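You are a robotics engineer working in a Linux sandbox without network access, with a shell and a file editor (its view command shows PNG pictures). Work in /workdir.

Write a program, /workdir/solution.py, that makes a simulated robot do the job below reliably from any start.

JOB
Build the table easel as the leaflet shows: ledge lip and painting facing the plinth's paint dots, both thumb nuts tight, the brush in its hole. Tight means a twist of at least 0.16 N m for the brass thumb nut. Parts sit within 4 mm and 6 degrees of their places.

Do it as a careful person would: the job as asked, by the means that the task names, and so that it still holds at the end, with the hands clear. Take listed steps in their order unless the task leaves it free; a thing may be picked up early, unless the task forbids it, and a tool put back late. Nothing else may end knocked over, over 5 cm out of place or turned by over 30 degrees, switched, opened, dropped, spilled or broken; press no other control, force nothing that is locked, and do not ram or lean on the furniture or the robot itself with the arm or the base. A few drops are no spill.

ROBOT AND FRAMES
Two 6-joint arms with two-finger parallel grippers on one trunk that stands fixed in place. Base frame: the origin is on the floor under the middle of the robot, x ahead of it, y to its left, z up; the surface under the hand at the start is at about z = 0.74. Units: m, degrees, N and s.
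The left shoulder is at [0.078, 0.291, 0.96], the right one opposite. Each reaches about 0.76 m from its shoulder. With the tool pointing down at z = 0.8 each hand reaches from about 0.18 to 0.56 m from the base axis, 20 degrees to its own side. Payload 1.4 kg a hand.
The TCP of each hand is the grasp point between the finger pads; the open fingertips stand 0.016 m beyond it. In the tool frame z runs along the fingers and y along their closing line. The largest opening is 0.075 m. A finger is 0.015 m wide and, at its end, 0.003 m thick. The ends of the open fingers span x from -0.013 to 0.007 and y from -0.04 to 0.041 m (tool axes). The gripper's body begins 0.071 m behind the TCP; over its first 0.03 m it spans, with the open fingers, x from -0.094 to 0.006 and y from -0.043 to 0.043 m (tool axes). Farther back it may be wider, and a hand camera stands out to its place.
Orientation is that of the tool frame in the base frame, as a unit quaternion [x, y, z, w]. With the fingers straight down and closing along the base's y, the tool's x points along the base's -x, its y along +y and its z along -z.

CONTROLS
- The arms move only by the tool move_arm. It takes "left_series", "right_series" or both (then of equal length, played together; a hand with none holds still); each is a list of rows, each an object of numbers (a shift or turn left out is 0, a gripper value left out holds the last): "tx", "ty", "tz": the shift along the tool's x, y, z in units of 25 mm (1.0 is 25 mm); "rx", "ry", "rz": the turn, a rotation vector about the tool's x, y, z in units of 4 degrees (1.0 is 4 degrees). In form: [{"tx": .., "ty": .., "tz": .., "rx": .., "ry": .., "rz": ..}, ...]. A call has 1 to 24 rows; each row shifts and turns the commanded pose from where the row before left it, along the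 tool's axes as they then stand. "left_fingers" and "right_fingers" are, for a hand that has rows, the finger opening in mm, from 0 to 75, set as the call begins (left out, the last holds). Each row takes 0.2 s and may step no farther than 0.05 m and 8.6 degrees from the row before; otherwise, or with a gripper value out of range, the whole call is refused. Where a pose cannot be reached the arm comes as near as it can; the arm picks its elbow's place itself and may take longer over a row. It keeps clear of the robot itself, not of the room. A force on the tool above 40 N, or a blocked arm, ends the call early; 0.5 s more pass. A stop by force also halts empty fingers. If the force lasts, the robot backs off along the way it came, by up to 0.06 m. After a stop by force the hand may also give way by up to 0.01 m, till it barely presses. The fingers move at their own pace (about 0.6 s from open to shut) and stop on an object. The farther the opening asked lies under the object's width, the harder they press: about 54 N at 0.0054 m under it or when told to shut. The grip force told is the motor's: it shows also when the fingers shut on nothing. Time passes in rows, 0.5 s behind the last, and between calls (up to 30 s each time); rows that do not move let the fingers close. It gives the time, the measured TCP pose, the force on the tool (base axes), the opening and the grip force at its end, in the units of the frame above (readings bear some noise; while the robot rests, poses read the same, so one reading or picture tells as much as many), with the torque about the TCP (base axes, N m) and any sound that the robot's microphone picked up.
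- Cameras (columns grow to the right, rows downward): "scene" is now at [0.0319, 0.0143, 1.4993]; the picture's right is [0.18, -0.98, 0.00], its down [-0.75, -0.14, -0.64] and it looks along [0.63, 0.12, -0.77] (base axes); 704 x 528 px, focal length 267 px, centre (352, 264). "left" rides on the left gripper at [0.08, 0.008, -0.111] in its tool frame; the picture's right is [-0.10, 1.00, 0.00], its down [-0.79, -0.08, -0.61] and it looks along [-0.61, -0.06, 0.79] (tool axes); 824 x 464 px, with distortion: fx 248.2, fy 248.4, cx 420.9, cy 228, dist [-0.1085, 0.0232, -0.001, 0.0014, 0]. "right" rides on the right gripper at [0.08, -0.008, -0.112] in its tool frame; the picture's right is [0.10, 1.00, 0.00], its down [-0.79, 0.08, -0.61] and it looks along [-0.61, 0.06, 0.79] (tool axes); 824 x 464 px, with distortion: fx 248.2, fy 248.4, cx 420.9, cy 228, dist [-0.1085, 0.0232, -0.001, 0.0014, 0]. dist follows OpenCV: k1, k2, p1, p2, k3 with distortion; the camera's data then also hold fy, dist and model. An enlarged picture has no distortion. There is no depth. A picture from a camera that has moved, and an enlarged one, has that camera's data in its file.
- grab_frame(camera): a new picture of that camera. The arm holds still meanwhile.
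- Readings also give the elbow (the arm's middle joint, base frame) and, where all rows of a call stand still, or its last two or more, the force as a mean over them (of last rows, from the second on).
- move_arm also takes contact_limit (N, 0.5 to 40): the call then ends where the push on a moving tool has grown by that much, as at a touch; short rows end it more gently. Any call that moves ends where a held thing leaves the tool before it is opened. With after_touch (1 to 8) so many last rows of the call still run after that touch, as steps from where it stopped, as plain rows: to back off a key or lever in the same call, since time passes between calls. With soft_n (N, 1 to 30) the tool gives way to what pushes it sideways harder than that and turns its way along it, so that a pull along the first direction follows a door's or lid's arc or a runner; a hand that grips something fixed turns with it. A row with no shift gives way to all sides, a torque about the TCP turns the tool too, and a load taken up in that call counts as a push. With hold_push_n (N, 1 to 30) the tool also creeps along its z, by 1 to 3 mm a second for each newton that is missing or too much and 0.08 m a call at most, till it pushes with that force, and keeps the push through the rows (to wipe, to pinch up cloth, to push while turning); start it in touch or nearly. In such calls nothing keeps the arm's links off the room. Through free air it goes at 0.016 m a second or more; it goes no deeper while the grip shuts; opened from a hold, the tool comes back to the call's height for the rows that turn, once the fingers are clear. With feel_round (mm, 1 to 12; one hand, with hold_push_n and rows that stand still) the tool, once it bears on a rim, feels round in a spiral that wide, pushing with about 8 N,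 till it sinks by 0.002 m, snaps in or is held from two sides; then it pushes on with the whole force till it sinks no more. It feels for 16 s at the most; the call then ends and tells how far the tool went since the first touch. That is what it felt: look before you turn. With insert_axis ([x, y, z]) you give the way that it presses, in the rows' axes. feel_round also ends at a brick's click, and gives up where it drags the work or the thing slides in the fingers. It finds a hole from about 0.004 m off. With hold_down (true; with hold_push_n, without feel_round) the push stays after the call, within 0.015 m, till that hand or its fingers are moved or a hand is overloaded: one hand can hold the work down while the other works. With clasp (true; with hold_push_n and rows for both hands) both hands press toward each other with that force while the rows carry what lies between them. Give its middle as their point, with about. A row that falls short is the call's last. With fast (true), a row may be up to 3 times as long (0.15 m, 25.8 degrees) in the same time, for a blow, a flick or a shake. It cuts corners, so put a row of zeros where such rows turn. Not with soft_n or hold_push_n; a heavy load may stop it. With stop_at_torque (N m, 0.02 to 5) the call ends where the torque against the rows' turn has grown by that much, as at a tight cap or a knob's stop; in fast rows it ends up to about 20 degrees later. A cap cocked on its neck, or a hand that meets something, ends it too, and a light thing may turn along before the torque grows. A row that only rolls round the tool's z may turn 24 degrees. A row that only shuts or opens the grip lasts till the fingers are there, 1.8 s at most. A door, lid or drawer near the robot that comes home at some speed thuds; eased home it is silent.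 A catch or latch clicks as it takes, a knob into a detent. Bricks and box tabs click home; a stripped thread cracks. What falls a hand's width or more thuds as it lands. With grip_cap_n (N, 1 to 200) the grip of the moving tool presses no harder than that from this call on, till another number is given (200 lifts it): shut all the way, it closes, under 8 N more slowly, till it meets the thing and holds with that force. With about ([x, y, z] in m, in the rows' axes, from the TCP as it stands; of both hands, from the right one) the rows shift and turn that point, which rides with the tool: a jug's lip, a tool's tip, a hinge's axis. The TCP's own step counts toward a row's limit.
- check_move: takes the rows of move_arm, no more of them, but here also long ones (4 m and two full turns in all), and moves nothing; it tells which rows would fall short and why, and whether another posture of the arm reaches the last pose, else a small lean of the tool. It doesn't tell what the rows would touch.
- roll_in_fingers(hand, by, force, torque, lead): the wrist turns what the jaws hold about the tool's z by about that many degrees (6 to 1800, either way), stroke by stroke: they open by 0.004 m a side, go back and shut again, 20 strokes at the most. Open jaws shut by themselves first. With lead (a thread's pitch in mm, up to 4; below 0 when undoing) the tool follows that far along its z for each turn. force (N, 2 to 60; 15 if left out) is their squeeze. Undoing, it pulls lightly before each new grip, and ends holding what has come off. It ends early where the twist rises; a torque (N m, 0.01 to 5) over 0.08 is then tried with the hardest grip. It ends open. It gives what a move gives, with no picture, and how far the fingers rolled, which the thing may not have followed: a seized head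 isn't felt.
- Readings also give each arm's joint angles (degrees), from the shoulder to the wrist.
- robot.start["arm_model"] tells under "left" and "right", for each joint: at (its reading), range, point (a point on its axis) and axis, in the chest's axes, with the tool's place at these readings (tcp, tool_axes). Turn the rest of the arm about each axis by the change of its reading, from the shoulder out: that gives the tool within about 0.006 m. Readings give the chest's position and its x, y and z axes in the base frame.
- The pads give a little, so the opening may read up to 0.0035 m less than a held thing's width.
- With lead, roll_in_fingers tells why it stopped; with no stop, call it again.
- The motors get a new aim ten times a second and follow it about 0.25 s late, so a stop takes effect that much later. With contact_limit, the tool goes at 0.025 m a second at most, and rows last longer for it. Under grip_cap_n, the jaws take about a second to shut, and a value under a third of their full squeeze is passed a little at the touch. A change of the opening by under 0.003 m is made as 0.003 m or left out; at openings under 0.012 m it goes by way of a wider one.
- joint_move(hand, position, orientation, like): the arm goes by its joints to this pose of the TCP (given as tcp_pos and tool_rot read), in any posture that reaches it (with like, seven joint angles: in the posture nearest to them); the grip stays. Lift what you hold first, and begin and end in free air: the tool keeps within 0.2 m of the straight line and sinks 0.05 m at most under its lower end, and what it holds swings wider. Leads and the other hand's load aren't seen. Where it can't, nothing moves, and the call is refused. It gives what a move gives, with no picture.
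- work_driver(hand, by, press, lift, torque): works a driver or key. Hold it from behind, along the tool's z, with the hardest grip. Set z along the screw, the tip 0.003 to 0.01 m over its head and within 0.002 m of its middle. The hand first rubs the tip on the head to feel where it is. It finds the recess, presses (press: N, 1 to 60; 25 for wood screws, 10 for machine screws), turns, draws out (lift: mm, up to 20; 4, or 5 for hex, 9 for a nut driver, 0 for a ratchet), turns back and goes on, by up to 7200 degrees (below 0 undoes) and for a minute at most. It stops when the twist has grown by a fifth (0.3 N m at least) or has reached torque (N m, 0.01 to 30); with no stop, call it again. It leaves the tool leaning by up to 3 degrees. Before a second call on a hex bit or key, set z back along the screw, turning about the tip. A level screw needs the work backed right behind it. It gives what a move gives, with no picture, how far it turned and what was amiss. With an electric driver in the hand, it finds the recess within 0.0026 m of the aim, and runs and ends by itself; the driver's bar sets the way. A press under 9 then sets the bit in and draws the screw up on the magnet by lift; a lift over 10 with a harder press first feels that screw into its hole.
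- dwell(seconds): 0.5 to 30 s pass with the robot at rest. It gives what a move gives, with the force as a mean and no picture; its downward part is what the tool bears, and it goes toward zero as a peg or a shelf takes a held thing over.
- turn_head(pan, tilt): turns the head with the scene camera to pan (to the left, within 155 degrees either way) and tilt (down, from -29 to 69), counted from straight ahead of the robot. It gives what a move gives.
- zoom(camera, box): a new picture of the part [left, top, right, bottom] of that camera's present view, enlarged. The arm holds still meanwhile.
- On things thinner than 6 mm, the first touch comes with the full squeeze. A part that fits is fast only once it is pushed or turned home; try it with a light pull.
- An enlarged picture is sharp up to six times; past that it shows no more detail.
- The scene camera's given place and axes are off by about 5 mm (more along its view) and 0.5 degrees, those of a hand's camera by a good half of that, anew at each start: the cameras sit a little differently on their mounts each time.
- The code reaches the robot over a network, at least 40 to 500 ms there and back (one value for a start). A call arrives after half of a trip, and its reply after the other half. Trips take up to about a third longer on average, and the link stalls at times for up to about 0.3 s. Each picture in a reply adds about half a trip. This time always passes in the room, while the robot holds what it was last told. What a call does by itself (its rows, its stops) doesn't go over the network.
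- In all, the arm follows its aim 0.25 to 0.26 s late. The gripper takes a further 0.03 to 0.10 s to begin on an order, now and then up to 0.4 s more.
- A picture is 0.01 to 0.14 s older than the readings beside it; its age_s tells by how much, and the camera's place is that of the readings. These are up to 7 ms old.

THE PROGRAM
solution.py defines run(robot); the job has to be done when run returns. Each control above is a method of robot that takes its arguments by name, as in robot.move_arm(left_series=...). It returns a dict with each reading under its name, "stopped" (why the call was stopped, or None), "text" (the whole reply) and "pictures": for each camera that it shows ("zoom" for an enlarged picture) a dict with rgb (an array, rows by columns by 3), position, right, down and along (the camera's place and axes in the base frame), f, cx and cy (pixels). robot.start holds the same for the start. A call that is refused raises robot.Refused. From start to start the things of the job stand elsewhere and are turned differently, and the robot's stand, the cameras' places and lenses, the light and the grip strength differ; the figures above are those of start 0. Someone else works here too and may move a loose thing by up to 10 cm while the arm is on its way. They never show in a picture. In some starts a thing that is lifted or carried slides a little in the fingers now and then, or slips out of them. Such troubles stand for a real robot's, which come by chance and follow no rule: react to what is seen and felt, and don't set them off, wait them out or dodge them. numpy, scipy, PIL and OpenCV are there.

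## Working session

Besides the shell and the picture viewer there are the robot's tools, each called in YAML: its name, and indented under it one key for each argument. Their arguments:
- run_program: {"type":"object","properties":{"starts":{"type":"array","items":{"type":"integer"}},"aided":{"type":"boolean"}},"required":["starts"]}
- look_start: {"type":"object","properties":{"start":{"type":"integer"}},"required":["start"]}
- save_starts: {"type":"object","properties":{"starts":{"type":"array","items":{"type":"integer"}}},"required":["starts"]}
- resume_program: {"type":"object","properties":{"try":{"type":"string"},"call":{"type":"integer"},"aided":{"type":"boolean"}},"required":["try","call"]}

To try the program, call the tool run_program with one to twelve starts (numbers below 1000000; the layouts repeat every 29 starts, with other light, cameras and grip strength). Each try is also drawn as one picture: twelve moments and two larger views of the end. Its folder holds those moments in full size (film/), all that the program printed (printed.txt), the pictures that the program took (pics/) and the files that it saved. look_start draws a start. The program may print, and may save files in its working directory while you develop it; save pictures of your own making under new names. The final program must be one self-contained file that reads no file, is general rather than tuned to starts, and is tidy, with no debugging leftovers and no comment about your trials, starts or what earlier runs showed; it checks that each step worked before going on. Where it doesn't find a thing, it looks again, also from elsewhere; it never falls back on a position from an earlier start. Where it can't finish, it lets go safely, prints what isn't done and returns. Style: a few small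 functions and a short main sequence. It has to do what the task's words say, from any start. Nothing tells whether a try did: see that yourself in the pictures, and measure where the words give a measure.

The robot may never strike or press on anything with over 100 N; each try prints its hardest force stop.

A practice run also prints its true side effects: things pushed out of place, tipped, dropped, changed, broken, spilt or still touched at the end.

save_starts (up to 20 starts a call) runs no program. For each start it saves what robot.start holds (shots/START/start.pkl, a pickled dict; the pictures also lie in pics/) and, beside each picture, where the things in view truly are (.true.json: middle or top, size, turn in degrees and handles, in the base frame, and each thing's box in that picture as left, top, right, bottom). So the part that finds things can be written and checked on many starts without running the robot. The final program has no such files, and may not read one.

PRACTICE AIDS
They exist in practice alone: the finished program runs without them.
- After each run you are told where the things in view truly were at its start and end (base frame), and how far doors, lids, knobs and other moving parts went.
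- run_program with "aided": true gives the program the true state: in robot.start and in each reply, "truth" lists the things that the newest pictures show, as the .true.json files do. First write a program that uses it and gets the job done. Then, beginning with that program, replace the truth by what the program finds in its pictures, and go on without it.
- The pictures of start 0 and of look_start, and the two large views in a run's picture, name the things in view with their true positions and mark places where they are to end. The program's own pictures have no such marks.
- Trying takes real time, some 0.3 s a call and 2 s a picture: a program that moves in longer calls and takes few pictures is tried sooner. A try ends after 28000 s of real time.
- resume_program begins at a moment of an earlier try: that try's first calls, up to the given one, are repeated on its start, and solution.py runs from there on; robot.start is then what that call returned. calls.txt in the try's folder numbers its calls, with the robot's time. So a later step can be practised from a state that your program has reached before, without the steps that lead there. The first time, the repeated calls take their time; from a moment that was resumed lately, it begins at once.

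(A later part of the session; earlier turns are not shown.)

run_program:
  starts: [2,3,5,6,7,8,11,13,14,15,18,19]
  aided: true

```text
start 2: the program ran to its end; ended at 50 s after 24 calls; force stops 0; side effects: none; picture: runs/007_start2/film.png
truly, at the start (base frame, m): easel upright middle [0.332, -0.239, 0.764], turned -111.0 degrees; square spacer middle [0.256, -0.261, 0.76], turned 0.0 degrees; easel upright middle [0.392, -0.234, 0.764], turned -111.0 degrees; square spacer middle [0.435, -0.259, 0.76], turned -177.0 degrees; easel ledge middle [0.306, 0.421, 0.766], turned -93.0 degrees; painted canvas middle [0.533, 0.41, 0.798], turned -93.0 degrees; grooved clamp bar middle [0.387, 0.417, 0.764], turned -93.0 degrees; top rail middle [0.457, 0.414, 0.761], turned -93.0 degrees; chubby brush middle [0.537, -0.278, 0.815], turned -85.0 degrees; brass thumb nut middle [0.764, -0.216, 0.747], turned -43.0 degrees; brass thumb nut middle [0.529, -0.198, 0.755], turned -85.0 degrees; ledge board middle [0.402, 0.417, 0.751], turned -93.0 degrees; upright board middle [0.412, -0.229, 0.755], turned -85.0 degrees
truly, at the end (base frame, m): easel upright middle [0.332, -0.239, 0.764], turned -111.0 degrees; square spacer middle [0.256, -0.261, 0.76], turned 0.0 degrees; easel upright middle [0.392, -0.234, 0.764], turned -111.0 degrees; square spacer middle [0.435, -0.259, 0.76], turned -177.0 degrees; easel ledge middle [0.306, 0.421, 0.766], turned -93.0 degrees; painted canvas middle [0.533, 0.41, 0.798], turned -93.0 degrees; grooved clamp bar middle [0.387, 0.417, 0.764], turned -93.0 degrees; top rail middle [0.457, 0.414, 0.761], turned -93.0 degrees; chubby brush middle [0.537, -0.278, 0.815], turned -85.0 degrees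; brass thumb nut middle [0.764, -0.216, 0.747], turned -43.0 degrees; brass thumb nut middle [0.529, -0.198, 0.755], turned -85.0 degrees; ledge board middle [0.402, 0.417, 0.751], turned -93.0 degrees; upright board middle [0.412, -0.229, 0.755], turned -85.0 degrees

start 3: the program ran to its end; ended at 38 s after 24 calls; force stops 0; side effects: none; picture: runs/007_start3/film.png
truly, at the start (base frame, m): easel upright middle [0.375, -0.308, 0.764], turned -87.0 degrees; square spacer middle [0.305, -0.085, 0.752], turned -16.0 degrees; easel upright middle [0.435, -0.308, 0.764], turned -87.0 degrees; square spacer middle [0.482, -0.297, 0.76], turned 50.0 degrees; easel ledge middle [0.345, 0.368, 0.765], turned -73.0 degrees; painted canvas middle [0.586, 0.295, 0.798], turned -90.0 degrees; grooved clamp bar middle [0.44, 0.295, 0.764], turned -90.0 degrees; top rail middle [0.51, 0.295, 0.761], turned -90.0 degrees; chubby brush middle [0.575, -0.365, 0.815], turned -90.0 degrees; brass thumb nut middle [0.589, -0.118, 0.747], turned -147.0 degrees; brass thumb nut middle [0.666, -0.351, 0.747], turned -42.0 degrees; upright board middle [0.455, -0.305, 0.755], turned -90.0 degrees; ledge board middle [0.455, 0.295, 0.751], turned -90.0 degrees; easel plinth middle [0.475, -0.005, 0.753], turned -90.0 degrees
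truly, at the end (base frame, m): easel upright middle [0.375, -0.308, 0.764], turned -87.0 degrees; square spacer middle [0.305, -0.085, 0.752], turned -16.0 degrees; easel upright middle [0.435, -0.308, 0.764], turned -87.0 degrees; square spacer middle [0.482, -0.297, 0.76], turned 50.0 degrees; easel ledge middle [0.345, 0.368, 0.765], turned -73.0 degrees; painted canvas middle [0.586, 0.295, 0.798], turned -90.0 degrees; grooved clamp bar middle [0.44, 0.295, 0.764], turned -90.0 degrees; top rail middle [0.51, 0.295, 0.761], turned -90.0 degrees; chubby brush middle [0.575, -0.365, 0.815], turned -90.0 degrees; brass thumb nut middle [0.589, -0.118, 0.747], turned -147.0 degrees; brass thumb nut middle [0.666, -0.351, 0.747], turned -42.0 degrees; upright board middle [0.455, -0.305, 0.755], turned -90.0 degrees

start 5: the program ran to its end; ended at 43 s after 24 calls; force stops 0; side effects: none; picture: runs/007_start5/film.png
truly, at the start (base frame, m): easel upright middle [0.375, -0.308, 0.764], turned -87.0 degrees; square spacer middle [0.642, -0.445, 0.752], turned 92.0 degrees; easel upright middle [0.435, -0.308, 0.764], turned -87.0 degrees; square spacer middle [0.482, -0.314, 0.76], turned 15.0 degrees; easel ledge middle [0.35, 0.313, 0.766], turned -95.0 degrees; painted canvas middle [0.576, 0.295, 0.798], turned -95.0 degrees; grooved clamp bar middle [0.431, 0.306, 0.764], turned -95.0 degrees; top rail middle [0.501, 0.301, 0.761], turned -95.0 degrees; chubby brush middle [0.575, -0.365, 0.815], turned -90.0 degrees; brass thumb nut middle [0.623, 0.13, 0.747], turned -95.0 degrees; brass thumb nut middle [0.674, -0.279, 0.747], turned 156.0 degrees; easel plinth middle [0.475, -0.005, 0.753], turned -90.0 degrees; ledge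 board middle [0.446, 0.305, 0.751], turned -95.0 degrees; upright board middle [0.455, -0.305, 0.755], turned -90.0 degrees
truly, at the end (base frame, m): easel upright middle [0.375, -0.308, 0.764], turned -87.0 degrees; square spacer middle [0.642, -0.445, 0.752], turned 92.0 degrees; easel upright middle [0.435, -0.308, 0.764], turned -87.0 degrees; square spacer middle [0.482, -0.314, 0.76], turned 15.0 degrees; easel ledge middle [0.35, 0.313, 0.766], turned -95.0 degrees; painted canvas middle [0.576, 0.295, 0.798], turned -95.0 degrees; grooved clamp bar middle [0.431, 0.306, 0.764], turned -95.0 degrees; top rail middle [0.501, 0.301, 0.761], turned -95.0 degrees; chubby brush middle [0.575, -0.365, 0.815], turned -90.0 degrees; brass thumb nut middle [0.623, 0.13, 0.747], turned -95.0 degrees; brass thumb nut middle [0.674, -0.279, 0.747], turned 156.0 degrees; upright board middle [0.455, -0.305, 0.755], turned -90.0 degrees; ledge board middle [0.446, 0.305, 0.751], turned -95.0 degrees

start 6: the program ran to its end; ended at 48 s after 24 calls; force stops 0; side effects: none; picture: runs/007_start6/film.png
truly, at the start (base frame, m): easel upright middle [0.325, -0.208, 0.764], turned -101.0 degrees; square spacer middle [0.623, -0.35, 0.752], turned 97.0 degrees; easel upright middle [0.385, -0.208, 0.764], turned -101.0 degrees; square spacer middle [0.429, -0.21, 0.76], turned 51.0 degrees; easel ledge middle [0.3, 0.382, 0.766], turned -94.0 degrees; painted canvas middle [0.526, 0.366, 0.798], turned -94.0 degrees; grooved clamp bar middle [0.367, 0.389, 0.764], turned 85.0 degrees; top rail middle [0.45, 0.371, 0.761], turned -94.0 degrees; chubby brush middle [0.525, -0.265, 0.815], turned -90.0 degrees; brass thumb nut middle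 [0.554, -0.032, 0.747], turned 63.0 degrees; brass thumb nut middle [0.572, -0.283, 0.752], turned -97.0 degrees; ledge board middle [0.395, 0.375, 0.751], turned -94.0 degrees; upright board middle [0.405, -0.205, 0.755], turned -90.0 degrees; easel plinth middle [0.425, 0.095, 0.753], turned -90.0 degrees
truly, at the end (base frame, m): easel upright middle [0.325, -0.208, 0.764], turned -101.0 degrees; square spacer middle [0.623, -0.35, 0.752], turned 97.0 degrees; easel upright middle [0.385, -0.208, 0.764], turned -101.0 degrees; square spacer middle [0.429, -0.21, 0.76], turned 51.0 degrees; easel ledge middle [0.3, 0.382, 0.766], turned -94.0 degrees; painted canvas middle [0.526, 0.366, 0.798], turned -94.0 degrees; grooved clamp bar middle [0.367, 0.389, 0.764], turned 85.0 degrees; top rail middle [0.45, 0.371, 0.761], turned -94.0 degrees; chubby brush middle [0.525, -0.265, 0.815], turned -90.0 degrees; brass thumb nut middle [0.554, -0.032, 0.747], turned 63.0 degrees; ledge board middle [0.395, 0.375, 0.751], turned -94.0 degrees; upright board middle [0.405, -0.205, 0.755], turned -90.0 degrees

start 7: the program ran to its end; ended at 35 s after 24 calls; force stops 0; side effects: none; picture: runs/007_start7/film.png
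truly, at the start (base frame, m): easel upright middle [0.425, -0.208, 0.764], turned -105.0 degrees; square spacer middle [0.339, -0.014, 0.752], turned 54.0 degrees; easel upright middle [0.485, -0.208, 0.764], turned -105.0 degrees; square spacer middle [0.55, -0.19, 0.76], turned 132.0 degrees; easel ledge middle [0.4, 0.444, 0.766], turned -102.0 degrees; painted canvas middle [0.634, 0.378, 0.798], turned -92.0 degrees; grooved clamp bar middle [0.488, 0.383, 0.764], turned -92.0 degrees; top rail middle [0.558, 0.381, 0.761], turned -92.0 degrees; chubby brush middle [0.625, -0.265, 0.815], turned -90.0 degrees; brass thumb nut middle [0.506, -0.066, 0.749], turned 67.0 degrees; brass thumb nut middle [0.674, -0.282, 0.749], turned -78.0 degrees; easel plinth middle [0.525, 0.095, 0.753], turned -90.0 degrees; ledge board middle [0.503, 0.382, 0.751], turned -92.0 degrees; upright board middle [0.505, -0.205, 0.755], turned -90.0 degrees
truly, at the end (base frame, m): easel upright middle [0.425, -0.208, 0.764], turned -105.0 degrees; square spacer middle [0.339, -0.014, 0.752], turned 54.0 degrees; easel upright middle [0.485, -0.208, 0.764], turned -105.0 degrees; square spacer middle [0.55, -0.19, 0.76], turned 132.0 degrees; easel ledge middle [0.4, 0.444, 0.766], turned -102.0 degrees; painted canvas middle [0.634, 0.378, 0.798], turned -92.0 degrees; grooved clamp bar middle [0.488, 0.383, 0.764], turned -92.0 degrees; top rail middle [0.558, 0.381, 0.761], turned -92.0 degrees; chubby brush middle [0.625, -0.265, 0.815], turned -90.0 degrees; brass thumb nut middle [0.506, -0.066, 0.749], turned 67.0 degrees; brass thumb nut middle [0.674, -0.282, 0.749], turned -78.0 degrees; ledge board middle [0.503, 0.382, 0.751], turned -92.0 degrees; upright board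 middle [0.505, -0.205, 0.755], turned -90.0 degrees

start 8: the program ran to its end; ended at 38 s after 24 calls; force stops 0; side effects: none; picture: runs/007_start8/film.png
truly, at the start (base frame, m): easel upright middle [0.375, -0.308, 0.764], turned -95.0 degrees; square spacer middle [0.747, -0.324, 0.752], turned 150.0 degrees; easel upright middle [0.435, -0.308, 0.764], turned -95.0 degrees; square spacer middle [0.505, -0.325, 0.76], turned -90.0 degrees; easel ledge middle [0.355, 0.312, 0.766], turned -102.0 degrees; painted canvas middle [0.577, 0.264, 0.798], turned -102.0 degrees; grooved clamp bar middle [0.446, 0.322, 0.764], turned 70.0 degrees; top rail middle [0.503, 0.28, 0.761], turned -102.0 degrees; chubby brush middle [0.575, -0.365, 0.815], turned -90.0 degrees; brass thumb nut middle [0.547, -0.169, 0.752], turned 171.0 degrees; brass thumb nut middle [0.667, -0.345, 0.747], turned 128.0 degrees; upright board middle [0.455, -0.305, 0.755], turned -90.0 degrees; easel plinth middle [0.475, -0.005, 0.753], turned -90.0 degrees; ledge board middle [0.449, 0.292, 0.751], turned -102.0 degrees
truly, at the end (base frame, m): easel upright middle [0.375, -0.308, 0.764], turned -95.0 degrees; square spacer middle [0.747, -0.324, 0.752], turned 150.0 degrees; easel upright middle [0.435, -0.308, 0.764], turned -95.0 degrees; square spacer middle [0.505, -0.325, 0.76], turned -90.0 degrees; easel ledge middle [0.355, 0.312, 0.766], turned -102.0 degrees; painted canvas middle [0.577, 0.264, 0.798], turned -102.0 degrees; grooved clamp bar middle [0.446, 0.322, 0.764], turned 70.0 degrees; top rail middle [0.503, 0.28, 0.761], turned -102.0 degrees; chubby brush middle [0.575, -0.365, 0.815], turned -90.0 degrees; brass thumb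 nut middle [0.547, -0.169, 0.752], turned 171.0 degrees; brass thumb nut middle [0.667, -0.345, 0.747], turned 128.0 degrees; upright board middle [0.455, -0.305, 0.755], turned -90.0 degrees; ledge board middle [0.449, 0.292, 0.751], turned -102.0 degrees

start 11: the program ran to its end; ended at 41 s after 24 calls; force stops 0; side effects: none; picture: runs/007_start11/film.png
truly, at the start (base frame, m): easel upright middle [0.275, -0.108, 0.764], turned -89.0 degrees; square spacer middle [0.367, 0.046, 0.752], turned -20.0 degrees; easel upright middle [0.335, -0.108, 0.764], turned -89.0 degrees; square spacer middle [0.405, -0.125, 0.76], turned -90.0 degrees; easel ledge middle [0.259, 0.495, 0.766], turned -90.0 degrees; painted canvas middle [0.486, 0.495, 0.798], turned -90.0 degrees; grooved clamp bar middle [0.33, 0.534, 0.764], turned 86.0 degrees; top rail middle [0.41, 0.495, 0.761], turned -90.0 degrees; chubby brush middle [0.475, -0.165, 0.815], turned -90.0 degrees; brass thumb nut middle [0.63, -0.062, 0.747], turned -105.0 degrees; brass thumb nut middle [0.557, -0.13, 0.747], turned -151.0 degrees; easel plinth middle [0.375, 0.195, 0.753], turned -90.0 degrees; ledge board middle [0.355, 0.495, 0.751], turned -90.0 degrees; upright board middle [0.355, -0.105, 0.755], turned -90.0 degrees; easel leaflet middle [0.644, 0.253, 0.873], turned -89.0 degrees
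truly, at the end (base frame, m): easel upright middle [0.275, -0.108, 0.764], turned -89.0 degrees; square spacer middle [0.367, 0.046, 0.752], turned -20.0 degrees; easel upright middle [0.335, -0.108, 0.764], turned -89.0 degrees; square spacer middle [0.405, -0.125, 0.76], turned -90.0 degrees; easel ledge middle [0.259, 0.495, 0.766], turned -90.0 degrees; painted canvas middle [0.486, 0.495, 0.798], turned -90.0 degrees; grooved clamp bar middle [0.33, 0.534, 0.764], turned 86.0 degrees; top rail middle [0.41, 0.495, 0.761], turned -90.0 degrees; chubby brush middle [0.475, -0.165, 0.815], turned -90.0 degrees; brass thumb nut middle [0.63, -0.062, 0.747], turned -105.0 degrees; brass thumb nut middle [0.557, -0.13, 0.747], turned -151.0 degrees; ledge board middle [0.355, 0.495, 0.751], turned -90.0 degrees

start 13: the program ran to its end; ended at 50 s after 25 calls; force stops 0; side effects: none; picture: runs/007_start13/film.png
truly, at the start (base frame, m): easel upright middle [0.425, -0.258, 0.764], turned -128.0 degrees; square spacer middle [0.547, -0.116, 0.758], turned -101.0 degrees; easel upright middle [0.485, -0.258, 0.764], turned -128.0 degrees; square spacer middle [0.537, -0.292, 0.76], turned -161.0 degrees; easel ledge middle [0.398, 0.353, 0.766], turned -94.0 degrees; painted canvas middle [0.625, 0.336, 0.798], turned -94.0 degrees; grooved clamp bar middle [0.482, 0.331, 0.764], turned 76.0 degrees; top rail middle [0.549, 0.342, 0.761], turned -94.0 degrees; chubby brush middle [0.625, -0.315, 0.815], turned -90.0 degrees; brass thumb nut middle [0.662, -0.144, 0.755], turned -52.0 degrees; brass thumb nut middle [0.642, -0.225, 0.755], turned 158.0 degrees; easel plinth middle [0.525, 0.045, 0.753], turned -90.0 degrees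; ledge board middle [0.494, 0.346, 0.751], turned -94.0 degrees; upright board middle [0.505, -0.255, 0.755], turned -90.0 degrees
truly, at the end (base frame, m): easel upright middle [0.425, -0.258, 0.764], turned -128.0 degrees; square spacer middle [0.547, -0.116, 0.758], turned -101.0 degrees; easel upright middle [0.485, -0.258, 0.764], turned -128.0 degrees; square spacer middle [0.537, -0.292, 0.76], turned -161.0 degrees; easel ledge middle [0.398, 0.353, 0.766], turned -94.0 degrees; painted canvas middle [0.625, 0.336, 0.798], turned -94.0 degrees; grooved clamp bar middle [0.482, 0.331, 0.764], turned 76.0 degrees; top rail middle [0.549, 0.342, 0.761], turned -94.0 degrees; chubby brush middle [0.625, -0.315, 0.815], turned -90.0 degrees; brass thumb nut middle [0.662, -0.144, 0.755], turned -52.0 degrees; brass thumb nut middle [0.642, -0.225, 0.755], turned 158.0 degrees; upright board middle [0.505, -0.255, 0.755], turned -90.0 degrees

start 14: the program ran to its end; ended at 45 s after 24 calls; force stops 0; side effects: none; picture: runs/007_start14/film.png
truly, at the start (base frame, m): easel upright middle [0.325, -0.258, 0.764], turned -149.0 degrees; square spacer middle [0.269, -0.046, 0.752], turned 49.0 degrees; easel upright middle [0.385, -0.258, 0.764], turned -149.0 degrees; square spacer middle [0.429, -0.306, 0.76], turned -80.0 degrees; easel ledge middle [0.322, 0.369, 0.766], turned 77.0 degrees; painted canvas middle [0.536, 0.345, 0.798], turned -90.0 degrees; grooved clamp bar middle [0.414, 0.315, 0.764], turned -90.0 degrees; top rail middle [0.46, 0.345, 0.761], turned -90.0 degrees; chubby brush middle [0.525, -0.315, 0.815], turned -90.0 degrees; brass thumb nut middle [0.281, 0.01, 0.747], turned 70.0 degrees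; brass thumb nut middle [0.563, -0.285, 0.755], turned 127.0 degrees; easel plinth middle [0.425, 0.045, 0.753], turned -90.0 degrees; upright board middle [0.405, -0.255, 0.755], turned -90.0 degrees; ledge board middle [0.405, 0.345, 0.751], turned -90.0 degrees
truly, at the end (base frame, m): easel upright middle [0.325, -0.258, 0.764], turned -149.0 degrees; square spacer middle [0.269, -0.046, 0.752], turned 49.0 degrees; easel upright middle [0.385, -0.258, 0.764], turned -149.0 degrees; square spacer middle [0.429, -0.306, 0.76], turned -80.0 degrees; easel ledge middle [0.322, 0.369, 0.766], turned 77.0 degrees; painted canvas middle [0.536, 0.345, 0.798], turned -90.0 degrees; grooved clamp bar middle [0.414, 0.315, 0.764], turned -90.0 degrees; top rail middle [0.46, 0.345, 0.761], turned -90.0 degrees; chubby brush middle [0.525, -0.315, 0.815], turned -90.0 degrees; brass thumb nut middle [0.281, 0.01, 0.747], turned 70.0 degrees; brass thumb nut middle [0.563, -0.285, 0.755], turned 127.0 degrees; upright board middle [0.405, -0.255, 0.755], turned -90.0 degrees; ledge board middle [0.405, 0.345, 0.751], turned -90.0 degrees

start 15: the program ran to its end; ended at 42 s after 24 calls; force stops 0; side effects: none; picture: runs/007_start15/film.png
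truly, at the start (base frame, m): easel upright middle [0.375, -0.258, 0.764], turned -80.0 degrees; square spacer middle [0.336, -0.154, 0.76], turned -88.0 degrees; easel upright middle [0.435, -0.258, 0.764], turned -80.0 degrees; square spacer middle [0.491, -0.312, 0.76], turned -105.0 degrees; easel ledge middle [0.355, 0.344, 0.766], turned -93.0 degrees; painted canvas middle [0.582, 0.331, 0.798], turned -93.0 degrees; grooved clamp bar middle [0.436, 0.369, 0.764], turned -103.0 degrees; top rail middle [0.506, 0.335, 0.761], turned -93.0 degrees; chubby brush middle [0.575, -0.315, 0.815], turned -90.0 degrees; brass thumb nut middle [0.48, -0.109, 0.747], turned 41.0 degrees; brass thumb nut middle [0.661, -0.29, 0.747], turned 60.0 degrees; easel plinth middle [0.475, 0.045, 0.753], turned -90.0 degrees; upright board middle [0.455, -0.255, 0.755], turned -90.0 degrees; ledge board middle [0.451, 0.338, 0.751], turned -93.0 degrees
truly, at the end (base frame, m): easel upright middle [0.375, -0.258, 0.764], turned -80.0 degrees; square spacer middle [0.336, -0.154, 0.76], turned -88.0 degrees; easel upright middle [0.435, -0.258, 0.764], turned -80.0 degrees; square spacer middle [0.491, -0.312, 0.76], turned -105.0 degrees; easel ledge middle [0.355, 0.344, 0.766], turned -93.0 degrees; painted canvas middle [0.582, 0.331, 0.798], turned -93.0 degrees; grooved clamp bar middle [0.436, 0.369, 0.764], turned -103.0 degrees; top rail middle [0.506, 0.335, 0.761], turned -93.0 degrees; chubby brush middle [0.575, -0.315, 0.815], turned -90.0 degrees; brass thumb nut middle [0.48, -0.109, 0.747], turned 41.0 degrees; brass thumb nut middle [0.661, -0.29, 0.747], turned 60.0 degrees; upright board middle [0.455, -0.255, 0.755], turned -90.0 degrees; ledge board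 middle [0.451, 0.338, 0.751], turned -93.0 degrees

start 18: the program ran to its end; ended at 49 s after 24 calls; force stops 0; side effects: none; picture: runs/007_start18/film.png
truly, at the start (base frame, m): easel upright middle [0.275, -0.208, 0.764], turned -93.0 degrees; square spacer middle [0.348, -0.062, 0.756], turned -112.0 degrees; easel upright middle [0.335, -0.214, 0.764], turned -93.0 degrees; square spacer middle [0.387, -0.213, 0.76], turned 9.0 degrees; easel ledge middle [0.258, 0.384, 0.766], turned 98.0 degrees; painted canvas middle [0.486, 0.395, 0.798], turned -90.0 degrees; grooved clamp bar middle [0.34, 0.395, 0.764], turned -90.0 degrees; top rail middle [0.41, 0.395, 0.761], turned -90.0 degrees; chubby brush middle [0.469, -0.284, 0.815], turned -95.0 degrees; brass thumb nut middle [0.218, -0.022, 0.747], turned 80.0 degrees; brass thumb nut middle [0.573, -0.213, 0.747], turned 56.0 degrees; easel plinth middle [0.375, 0.095, 0.753], turned -90.0 degrees; upright board middle [0.355, -0.213, 0.755], turned -95.0 degrees; ledge board middle [0.355, 0.395, 0.751], turned -90.0 degrees; easel leaflet middle [0.694, 0.101, 0.873], turned -94.0 degrees
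truly, at the end (base frame, m): easel upright middle [0.275, -0.208, 0.764], turned -93.0 degrees; square spacer middle [0.348, -0.062, 0.756], turned -112.0 degrees; easel upright middle [0.335, -0.214, 0.764], turned -93.0 degrees; square spacer middle [0.387, -0.213, 0.76], turned 9.0 degrees; easel ledge middle [0.258, 0.384, 0.766], turned 98.0 degrees; painted canvas middle [0.486, 0.395, 0.798], turned -90.0 degrees; grooved clamp bar middle [0.34, 0.395, 0.764], turned -90.0 degrees; top rail middle [0.41, 0.395, 0.761], turned -90.0 degrees; chubby brush middle [0.469, -0.284, 0.815], turned -95.0 degrees; brass thumb nut middle [0.218, -0.022, 0.747], turned 80.0 degrees; brass thumb nut middle [0.573, -0.213, 0.747], turned 56.0 degrees; ledge board middle [0.355, 0.395, 0.751], turned -90.0 degrees; upright board middle [0.355, -0.213, 0.755], turned -95.0 degrees

start 19: the program ran to its end; ended at 43 s after 24 calls; force stops 0; side effects: none; picture: runs/007_start19/film.png
truly, at the start (base frame, m): easel upright middle [0.275, -0.258, 0.764], turned -113.0 degrees; square spacer middle [0.189, 0.117, 0.752], turned 76.0 degrees; easel upright middle [0.335, -0.258, 0.764], turned -113.0 degrees; square spacer middle [0.405, -0.275, 0.76], turned -90.0 degrees; easel ledge middle [0.257, 0.37, 0.766], turned -94.0 degrees; painted canvas middle [0.483, 0.354, 0.798], turned -94.0 degrees; grooved clamp bar middle [0.337, 0.364, 0.764], turned -94.0 degrees; top rail middle [0.407, 0.359, 0.761], turned -94.0 degrees; chubby brush middle [0.475, -0.315, 0.815], turned -90.0 degrees; brass thumb nut middle [0.524, -0.356, 0.749], turned -57.0 degrees; brass thumb nut middle [0.571, -0.29, 0.747], turned 21.0 degrees; easel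 plinth middle [0.375, 0.045, 0.753], turned -90.0 degrees; ledge board middle [0.352, 0.363, 0.751], turned -94.0 degrees; upright board middle [0.355, -0.255, 0.755], turned -90.0 degrees; easel leaflet middle [0.664, 0.035, 0.873], turned -87.0 degrees
truly, at the end (base frame, m): easel upright middle [0.275, -0.258, 0.764], turned -113.0 degrees; square spacer middle [0.189, 0.117, 0.752], turned 76.0 degrees; easel upright middle [0.335, -0.258, 0.764], turned -113.0 degrees; square spacer middle [0.405, -0.275, 0.76], turned -90.0 degrees; easel ledge middle [0.257, 0.37, 0.766], turned -94.0 degrees; painted canvas middle [0.483, 0.354, 0.798], turned -94.0 degrees; grooved clamp bar middle [0.337, 0.364, 0.764], turned -94.0 degrees; top rail middle [0.407, 0.359, 0.761], turned -94.0 degrees; chubby brush middle [0.475, -0.315, 0.815], turned -90.0 degrees; brass thumb nut middle [0.524, -0.356, 0.749], turned -57.0 degrees; brass thumb nut middle [0.571, -0.29, 0.747], turned 21.0 degrees; upright board middle [0.355, -0.255, 0.755], turned -90.0 degrees; ledge board middle [0.352, 0.363, 0.751], turned -94.0 degrees
```

```bash
cd /workdir; ls; ls dev runs; cat dev/kin.py; cat dev/util.py
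```

```text
dev
pics
runs
shots
solution.py
start0
dev:
armx.py
cal.pkl
exp1.py
exp2.py
exp3.py
exp4.py
kin.py
t.py
t2.py
util.py
vis0.py

runs:
001_start0
003_start0
004_start0
005_start1
005_start4
005_start6
006_start0
007_start11
007_start13
007_start14
007_start15
007_start18
007_start19
007_start2
007_start3
007_start5
007_start6
007_start7
007_start8
import numpy as np
from scipy.spatial.transform import Rotation as Rot
SIDE = {'left': -1.0, 'right': 1.0}
LIMITS = np.array([[-148, 173], [-88, 118], [2, 175], [-88, 88], [2, 178], [-118, 118]], float)
UPPER, FORE, FORE_BEND, WRIST, HAND = 0.264, np.hypot(0.245, 0.06), np.arctan2(0.06, 0.245), 0.074, np.array([0.044, 0, 0.1664])
def rot(axis, deg):
    v = np.eye(3)['xyz'.index(axis)] if isinstance(axis, str) else np.asarray(axis, float)/np.linalg.norm(axis)
    return Rot.from_rotvec(v*np.radians(deg)).as_matrix()
def pose(p=(0,0,0), R=None):
    T = np.eye(4); T[:3,3] = p
    if R is not None: T[:3,:3] = R
    return T
inv=np.linalg.inv
def fk(hand, q):
    s = SIDE[hand]; a2, a3, a4 = np.radians(np.cumsum(q[1:4]))
    a3 -= FORE_BEND
    r = 0.02 + UPPER*np.sin(a2) + FORE*np.sin(a3) + WRIST*np.sin(a4)
    z = 0.96 + UPPER*np.cos(a2) + FORE*np.cos(a3) + WRIST*np.cos(a4)
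    A = rot('z', s*q[0])
    R = A @ rot('y', np.degrees(a4)) @ rot('x', s*(q[4]-90)) @ rot('z', s*q[5])
    return pose(np.array([0.06, -0.3*s, z]) + A[:,0]*r + R@HAND, R)
def ik(hand, T):
    """joint angles, margin(deg)"""
    s = SIDE[hand]; R = T[:3,:3]
    w = T[:3,3] - R@HAND - [0.06, -0.3*s, 0.96]
    a = np.arctan2(w[1], w[0])
    c, n = np.cos(a), np.sin(a)
    M = np.array([[c,n,0],[-n,c,0],[0,0,1]])@R
    p = np.arctan2(M[0,2], M[2,2]) % (2*np.pi)
    b = -np.arcsin(np.clip(M[1,2],-1,1)); roll = np.arctan2(M[1,0], M[1,1])
    r = np.hypot(w[0], w[1]) - 0.02 - WRIST*np.sin(p); z = w[2] - WRIST*np.cos(p)
    k = (r*r+z*z-UPPER**2-FORE**2)/(2*UPPER*FORE)
    e = np.arccos(np.clip(k,-1,1))
    a2 = np.arctan2(r, z) - np.arctan2(FORE*np.sin(e), UPPER+FORE*np.cos(e))
    q = np.degrees([s*a, a2, e+FORE_BEND, p-a2-e-FORE_BEND, s*b+np.pi/2, s*roll])
    m = min((q-LIMITS[:,0]).min(), (LIMITS[:,1]-q).min(), np.degrees(e)-20 if k<1 else -20-100*(k-1))
    return q, m
def tool(p, heading=0., tilt=0., spin=0.):
    return pose(p, rot('z',heading)@rot('y',180-tilt)@rot('z',spin))
def delta(A,B):
    return B[:3,3]-A[:3,3], np.degrees(Rot.from_matrix(B[:3,:3]@A[:3,:3].T).as_rotvec())
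def blend(A,B,t):
    d,w=delta(A,B)
    return pose(A[:3,3]+d*t, Rot.from_rotvec(np.radians(w*t)).as_matrix()@A[:3,:3])
def row(A,B):
    D=inv(A)@B
    v=np.r_[D[:3,3]/0.025, np.degrees(Rot.from_matrix(D[:3,:3]).as_rotvec())/4]
    return dict(zip(('tx','ty','tz','rx','ry','rz'),map(float,v)))
def read(r,h): return pose(r[h+'_tcp_pos'],Rot.from_quat(r[h+'_tool_rot']).as_matrix())
def joints(r,h): return np.array(r[h+'_joint angles'])[[0,1,3,4,5,6]]
import sys,json,pickle,glob,os
sys.path.insert(0,'/workdir/dev')
import numpy as np, cv2
from PIL import Image
np.set_printoptions(precision=2,suppress=True,linewidth=170)
def loadpic(path):
    d=json.load(open(path.replace('.png','.json')))
    d['rgb']=np.array(Image.open(path).convert('RGB'))
    return d
def proj(p,X):
    R=np.array([p['right'],p['down'],p['along']]); c=(X-np.array(p['position']))@R.T
    x,y=c[...,0]/c[...,2],c[...,1]/c[...,2]
    if 'dist' in p:
        k1,k2,p1,p2,k3=p['dist'];r=x*x+y*y;g=1+k1*r+k2*r*r
        x,y=x*g+2*p1*x*y+p2*(r+2*x*x),y*g+p1*(r+2*y*y)+2*p2*x*y
    return np.stack([p['f']*x+p['cx'],p.get('fy',p['f'])*y+p['cy']],-1)
def ortho(p,c,z,hx,hy,res=0.00025):
    xs=c[0]+np.arange(hx,-hx,-res);ys=c[1]+np.arange(hy,-hy,-res)
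    X=np.stack([*np.meshgrid(xs,ys,indexing='ij'),np.full((len(xs),len(ys)),z)],-1)
    u=proj(p,X).astype(np.float32)
    return cv2.remap(p['rgb'],u[...,0],u[...,1],cv2.INTER_CUBIC)
def mont(ims,cols,path='/tmp/m.png',scale=1):
    ims=[np.asarray(i) for i in ims]
    if scale!=1: ims=[cv2.resize(i,None,fx=scale,fy=scale,interpolation=cv2.INTER_AREA) for i in ims]
    h=max(i.shape[0] for i in ims);w=max(i.shape[1] for i in ims);rows=(len(ims)+cols-1)//cols
    m=np.zeros((h*rows,w*cols,3),np.uint8)
    for j,i in enumerate(ims): m[j//cols*h:j//cols*h+i.shape[0],j%cols*w:j%cols*w+i.shape[1]]=i if i.ndim==3 else i[...,None]
    Image.fromarray(m).save(path)
```

```bash
cd /workdir; cat dev/vis0.py; cat dev/armx.py; cat dev/t2.py; cat dev/exp4.py
```

```text
from util import *
from kin import *
def campose(p): 
    R=np.array([p['right'],p['down'],p['along']]).T
    return pose(p['position'],Rot.from_matrix(R).as_matrix())
DOTS=[(-.0437+(-.002 if i%2 else 0),.0765-.02175*i) for i in range(6)]
def rect(cx,cy,hx,hy,z,n=.004):
    c=np.array([[cx-hx,cy-hy,z],[cx+hx,cy-hy,z],[cx+hx,cy+hy,z],[cx-hx,cy+hy,z]]);P=[];D=[]
    for a,b in zip(c,np.roll(c,-1,0)):
        L=np.linalg.norm(b-a);k=max(3,int(L/n));t=(np.arange(k)+.5)/k
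        P.append(a+t[:,None]*(b-a));D.append(np.tile((b-a)/L,(k,1)))
    return np.vstack(P),np.vstack(D)
def circ(cx,cy,r,z,k=14):
    a=np.arange(k)*2*np.pi/k
    return np.c_[cx+r*np.cos(a),cy+r*np.sin(a),0*a+z],np.c_[-np.sin(a),np.cos(a),0*a]
E=[rect(0,0,.07,.11,0),rect(.025,.085,.0083,.0083,0),rect(.025,-.085,.0083,.0083,0),circ(-.045,-.085,.0066,0)]+[circ(*d,.0076,0) for d in DOTS]
P=np.vstack([e[0] for e in E]);D=np.vstack([e[1] for e in E])
def ap(T,X): return X@T[:3,:3].T+T[:3,3]
def ex(d): return pose(d[:3],Rot.from_rotvec(d[3:]).as_matrix())
def fit(p,T,wins=(40,25,12,6,3,2,2),rng=np.random.default_rng(0)):
    img=cv2.GaussianBlur(cv2.cvtColor(p['rgb'],cv2.COLOR_RGB2LAB).astype(np.float32),(0,0),.7)
    for w in wins:
        u=proj(p,ap(T,P));t=proj(p,ap(T,P+D*1e-4))-u;t/=np.linalg.norm(t,axis=1)[:,None];n=t[:,::-1]*[1,-1]
        J=np.stack([((proj(p,ap(T@ex(e*1e-5),P))-u)*n).sum(1)/1e-5 for e in np.eye(6)],1)
        ok=(u[:,0]>3)&(u[:,1]>3)&(u[:,0]<img.shape[1]-3)&(u[:,1]<img.shape[0]-3)
        s=np.arange(-w-1,w+1.01,.5);G=(u[:,None]+s[None,:,None]*n[:,None]).astype(np.float32)
        pr=cv2.remap(img,G[...,0],G[...,1],cv2.INTER_CUBIC,borderMode=cv2.BORDER_REPLICATE)
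        g=np.linalg.norm(pr[:,2:]-pr[:,:-2],axis=2);s=s[1:-1]
        if w>5:
            sc=cv2.GaussianBlur(np.minimum(g,20),(0,0),sigmaX=w/8,sigmaY=.01)*ok[:,None]
            C=np.diag(np.r_[[.015]*3,[.06]*3]**2)*(w/40)**2;m=np.zeros(6)
            for it in range(8):
                d=rng.multivariate_normal(m,C,1500);k=np.clip(((d@J.T-s[0])*2).round().astype(int),0,len(s)-1)
                v=sc[np.arange(len(P)),k].sum(1);b=d[np.argsort(-v)[:40]];m=b.mean(0);C=.3*C+.7*np.cov(b.T)
            T=T@ex(b[0]);continue
        k=np.clip(g.argmax(1),1,len(s)-2);i=np.arange(len(P));a,b,c=g[i,k-1],g[i,k],g[i,k+1]
        r=s[k]+.25*np.clip((a-c)/(a-2*b+c-1e-6),-1,1);ok&=b>6;d=np.zeros(6)
        for it in range(5):
            W=ok/(1+((r-J@d)/(w/4))**2);H=J.T@(W[:,None]*J);d=np.linalg.solve(H+np.eye(6),J.T@(W*r))
        T=T@ex(d)
    return T,(np.abs(r-J@d)[ok]<.5).sum(),ok.sum(),np.median(np.abs(r-J@d)[ok])
if __name__=='__main__':
    T0=pose([.475,.145,.766]);ims=[]
    for f in sorted(glob.glob('/workdir/runs/004_start0/pics/*_right.png'))[1:]+['/workdir/runs/003_start0/pics/008_zoom.png']:
        p=loadpic(f);T,a,b,m=fit(p,T0,(40,40,25,12,6,3,2,2))
        C=campose(p);Ct=T0@inv(T)@C
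        tcp=inv(pose([.08,-.008,-.1115],np.array([[.0977,.9953,0],[-.787,.0773,-.612],[-.6091,.06,.7908]]).T))
        d,w=delta(C,Ct);d2,_=delta(C@tcp,Ct@tcp)
        print(f[-13:],a,b,'%.2f'%m,'cam',d*1000,'tcp',d2*1000,'rot',w,'rot tool',(C@tcp)[:3,:3].T@w)
        im=p['rgb'].copy()
        for x,y in proj(p,ap(T,P)): cv2.circle(im,(int(x),int(y)),1,(255,0,255))
        ims.append(im[:464])
    mont(ims,3,scale=.6)
import pickle,time,os
np.set_printoptions(precision=2,suppress=True,linewidth=170)
class A:
    def __init__(s,robot,h): s.robot=robot; s.h=h; s.r=robot.start; s.cmd=read(s.r,h)
    def send(s,path,tag='',fingers=None,**kw):
        rows=[];T=s.cmd
        for P in path: rows.append(row(T,P));T=P
        if fingers is not None: kw[s.h+'_fingers']=fingers
        s.r=s.robot.move_arm(**{s.h+'_series':rows},**kw); s.cmd=T
        d,w=delta(T,read(s.r,s.h))
        m=[s.r[k] for k in s.r if 'reach' in k]
        if tag or m or s.r['stopped']: print(tag,s.r['time_s'],'err',d*1000,'dq',ik(s.h,read(s.r,s.h))[0]-ik(s.h,T)[0],'F',s.r[s.h+'_ft_force'],s.r['stopped'] or '',m or '')
    def go(s,T,tag='',step=0.03,**kw):
        d,w=delta(s.cmd,T); n=int(max(np.linalg.norm(d)/step,np.linalg.norm(w)/7))+1
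        qa,qb=ik(s.h,s.cmd)[0],ik(s.h,T)[0];n=int(n*1.2)+1
        path=[fk(s.h,qa+(qb-qa)*(i+1)/n) for i in range(n)]
        for i in range(0,n,24): s.send(path[i:i+24],tag,**kw)
    def dither(s,mode):
        q=ik(s.h,s.cmd)[0];a=np.array([.6,1.3,-1.3,1.3,.6,.8])
        if mode==0: k=[(-1)**i*v for i,v in enumerate(np.linspace(1.6,.3,14))]
        if mode==1: k=np.repeat([(-1)**i*v for i,v in enumerate(np.linspace(1.2,.3,10))],2)
        if mode==2: k=[(-1)**i*v for i,v in enumerate(np.linspace(2.2,.6,22))]
        s.send([fk(s.h,q+a*v) for v in k]+[s.cmd],'dith%d'%mode)
from vis0 import *
from scipy.optimize import least_squares
CAM,out=pickle.load(open('cal.pkl','rb'))
def grav(q):
    a=np.radians(np.cumsum(q[1:4]));a[1]-=FORE_BEND;s=np.sin(a);cb=np.sin(np.radians(q[4]))
    t4=s[2]*(.074*1.1+.08*cb*.8);t3=t4+.252*s[1]*1.8;t2=t3+.264*s[0]*3.3
    return np.array([0,t2,t3,t4,np.cos(np.radians(q[4]))*np.cos(a[2])*.08,0])
for (s,h),R in out.items():
  for name,mask in (('off',[1]*6+[0]*15),('off+cam',[1]*12+[0]*9),('+grav',[1]*15+[0]*6),('+base',[1]*21)):
    mask=np.array(mask,bool);sig=np.r_[[3]*6,[.003]*3,[.01]*3,[2]*3,[.005]*3,[.02]*3]
    def f(z,full=False):
        x=np.zeros(21);x[mask]=z*sig[mask];e=[]
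        for q,C,Ct,qc,di,a in R:
            M=ex(x[15:21])@fk(h,q+x[:6]+grav(q)*np.r_[0,x[12:15],0,0])@CAM[h]@ex(x[6:12])
            d,w=delta(M@inv(CAM[h]),Ct@inv(CAM[h]));e.append(np.r_[d*1000,w*4])
        return (np.array(e),x) if full else np.r_[np.ravel(e),z]
    z=least_squares(f,np.zeros(mask.sum()),loss='soft_l1').x;e,x=f(z,1)
    print(s,h,name,'rms',np.sqrt((e**2).mean(0))/[1,1,1,4,4,4],'off',x[:6],'cam',x[6:9]*1000,np.degrees(x[9:12]),x[12:15],x[15:18]*1000,np.degrees(x[18:]))
def proj(p,X):
    R=np.array([p['right'],p['down'],p['along']]); c=(np.array(X)-np.array(p['position']))@R.T
    return c[...,:2]/c[...,2:]*p['f']+[p['cx'],p['cy']]
def run(robot):
    arms={h:A(robot,h) for h in SIDE};L,R=arms['left'],arms['right'];log={'truth':robot.start['truth']}
    park={'left':tool([0.28,0.48,1.12],35,65),'right':tool([0.30,-0.36,1.12],-10,65)}
    for h in SIDE: arms[h].go(park[h])
    r=robot.grab_frame(camera='scene');S=log['scene']=r['pictures']['scene'];log['truth2']=r['truth']
    def zoom(x0,x1,y0,y1):
        u=proj(S,[[x,y,.75] for x in (x0,x1) for y in (y0,y1)]);b=np.r_[u.min(0),u.max(0)]
        return robot.zoom(camera='scene',box=[int(v) for v in np.clip(b,0,[704,528,704,528])])['pictures']['zoom']
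    log['tiles']=[zoom(x0,x0+.36,y0,y0+.44) for x0 in (.15,.48) for y0 in (-.6,-.17,.26)]
    pl=np.array([t for t in robot.start['truth']+r['truth']+[{'name':'plinth','centre':[.425,.095,.753]}] if 'plinth' in t['name']][0]['centre']);log['pl']=pl
    log['plinth']=zoom(pl[0]-.09,pl[0]+.09,pl[1]-.13,pl[1]+.13)
    rng=np.random.default_rng(1)
    for h in SIDE:
        a=arms[h];log[h]=[]
        while len(log[h])<3:
            T=tool([pl[0]+rng.uniform(-.2,.03),pl[1]+rng.uniform(-.2,.2),rng.uniform(.9,1.0)],rng.uniform(-90,90),rng.uniform(-10,40),rng.uniform(-30,30))
            if ik(h,T)[1]<6: continue
            C=T@pose([.08,0,-.1115],np.array([[0,1,0],[-.791,0,-.612],[-.612,0,.791]]).T)
            c=(inv(C)@np.r_[pl,1])[:3]
            if not(c[2]>.1 and abs(c[0]/c[2])<.6 and -.55<c[1]/c[2]<-.3 and C[2,3]>.95 and C[0,3]>.2): continue
            a.go(T);log[h].append((robot.grab_frame(camera=h)['pictures'][h],{k:v for k,v in a.r.items() if k!='truth'}))
        a.go(park[h])
    pickle.dump(log,open('log.pkl','wb'))
```

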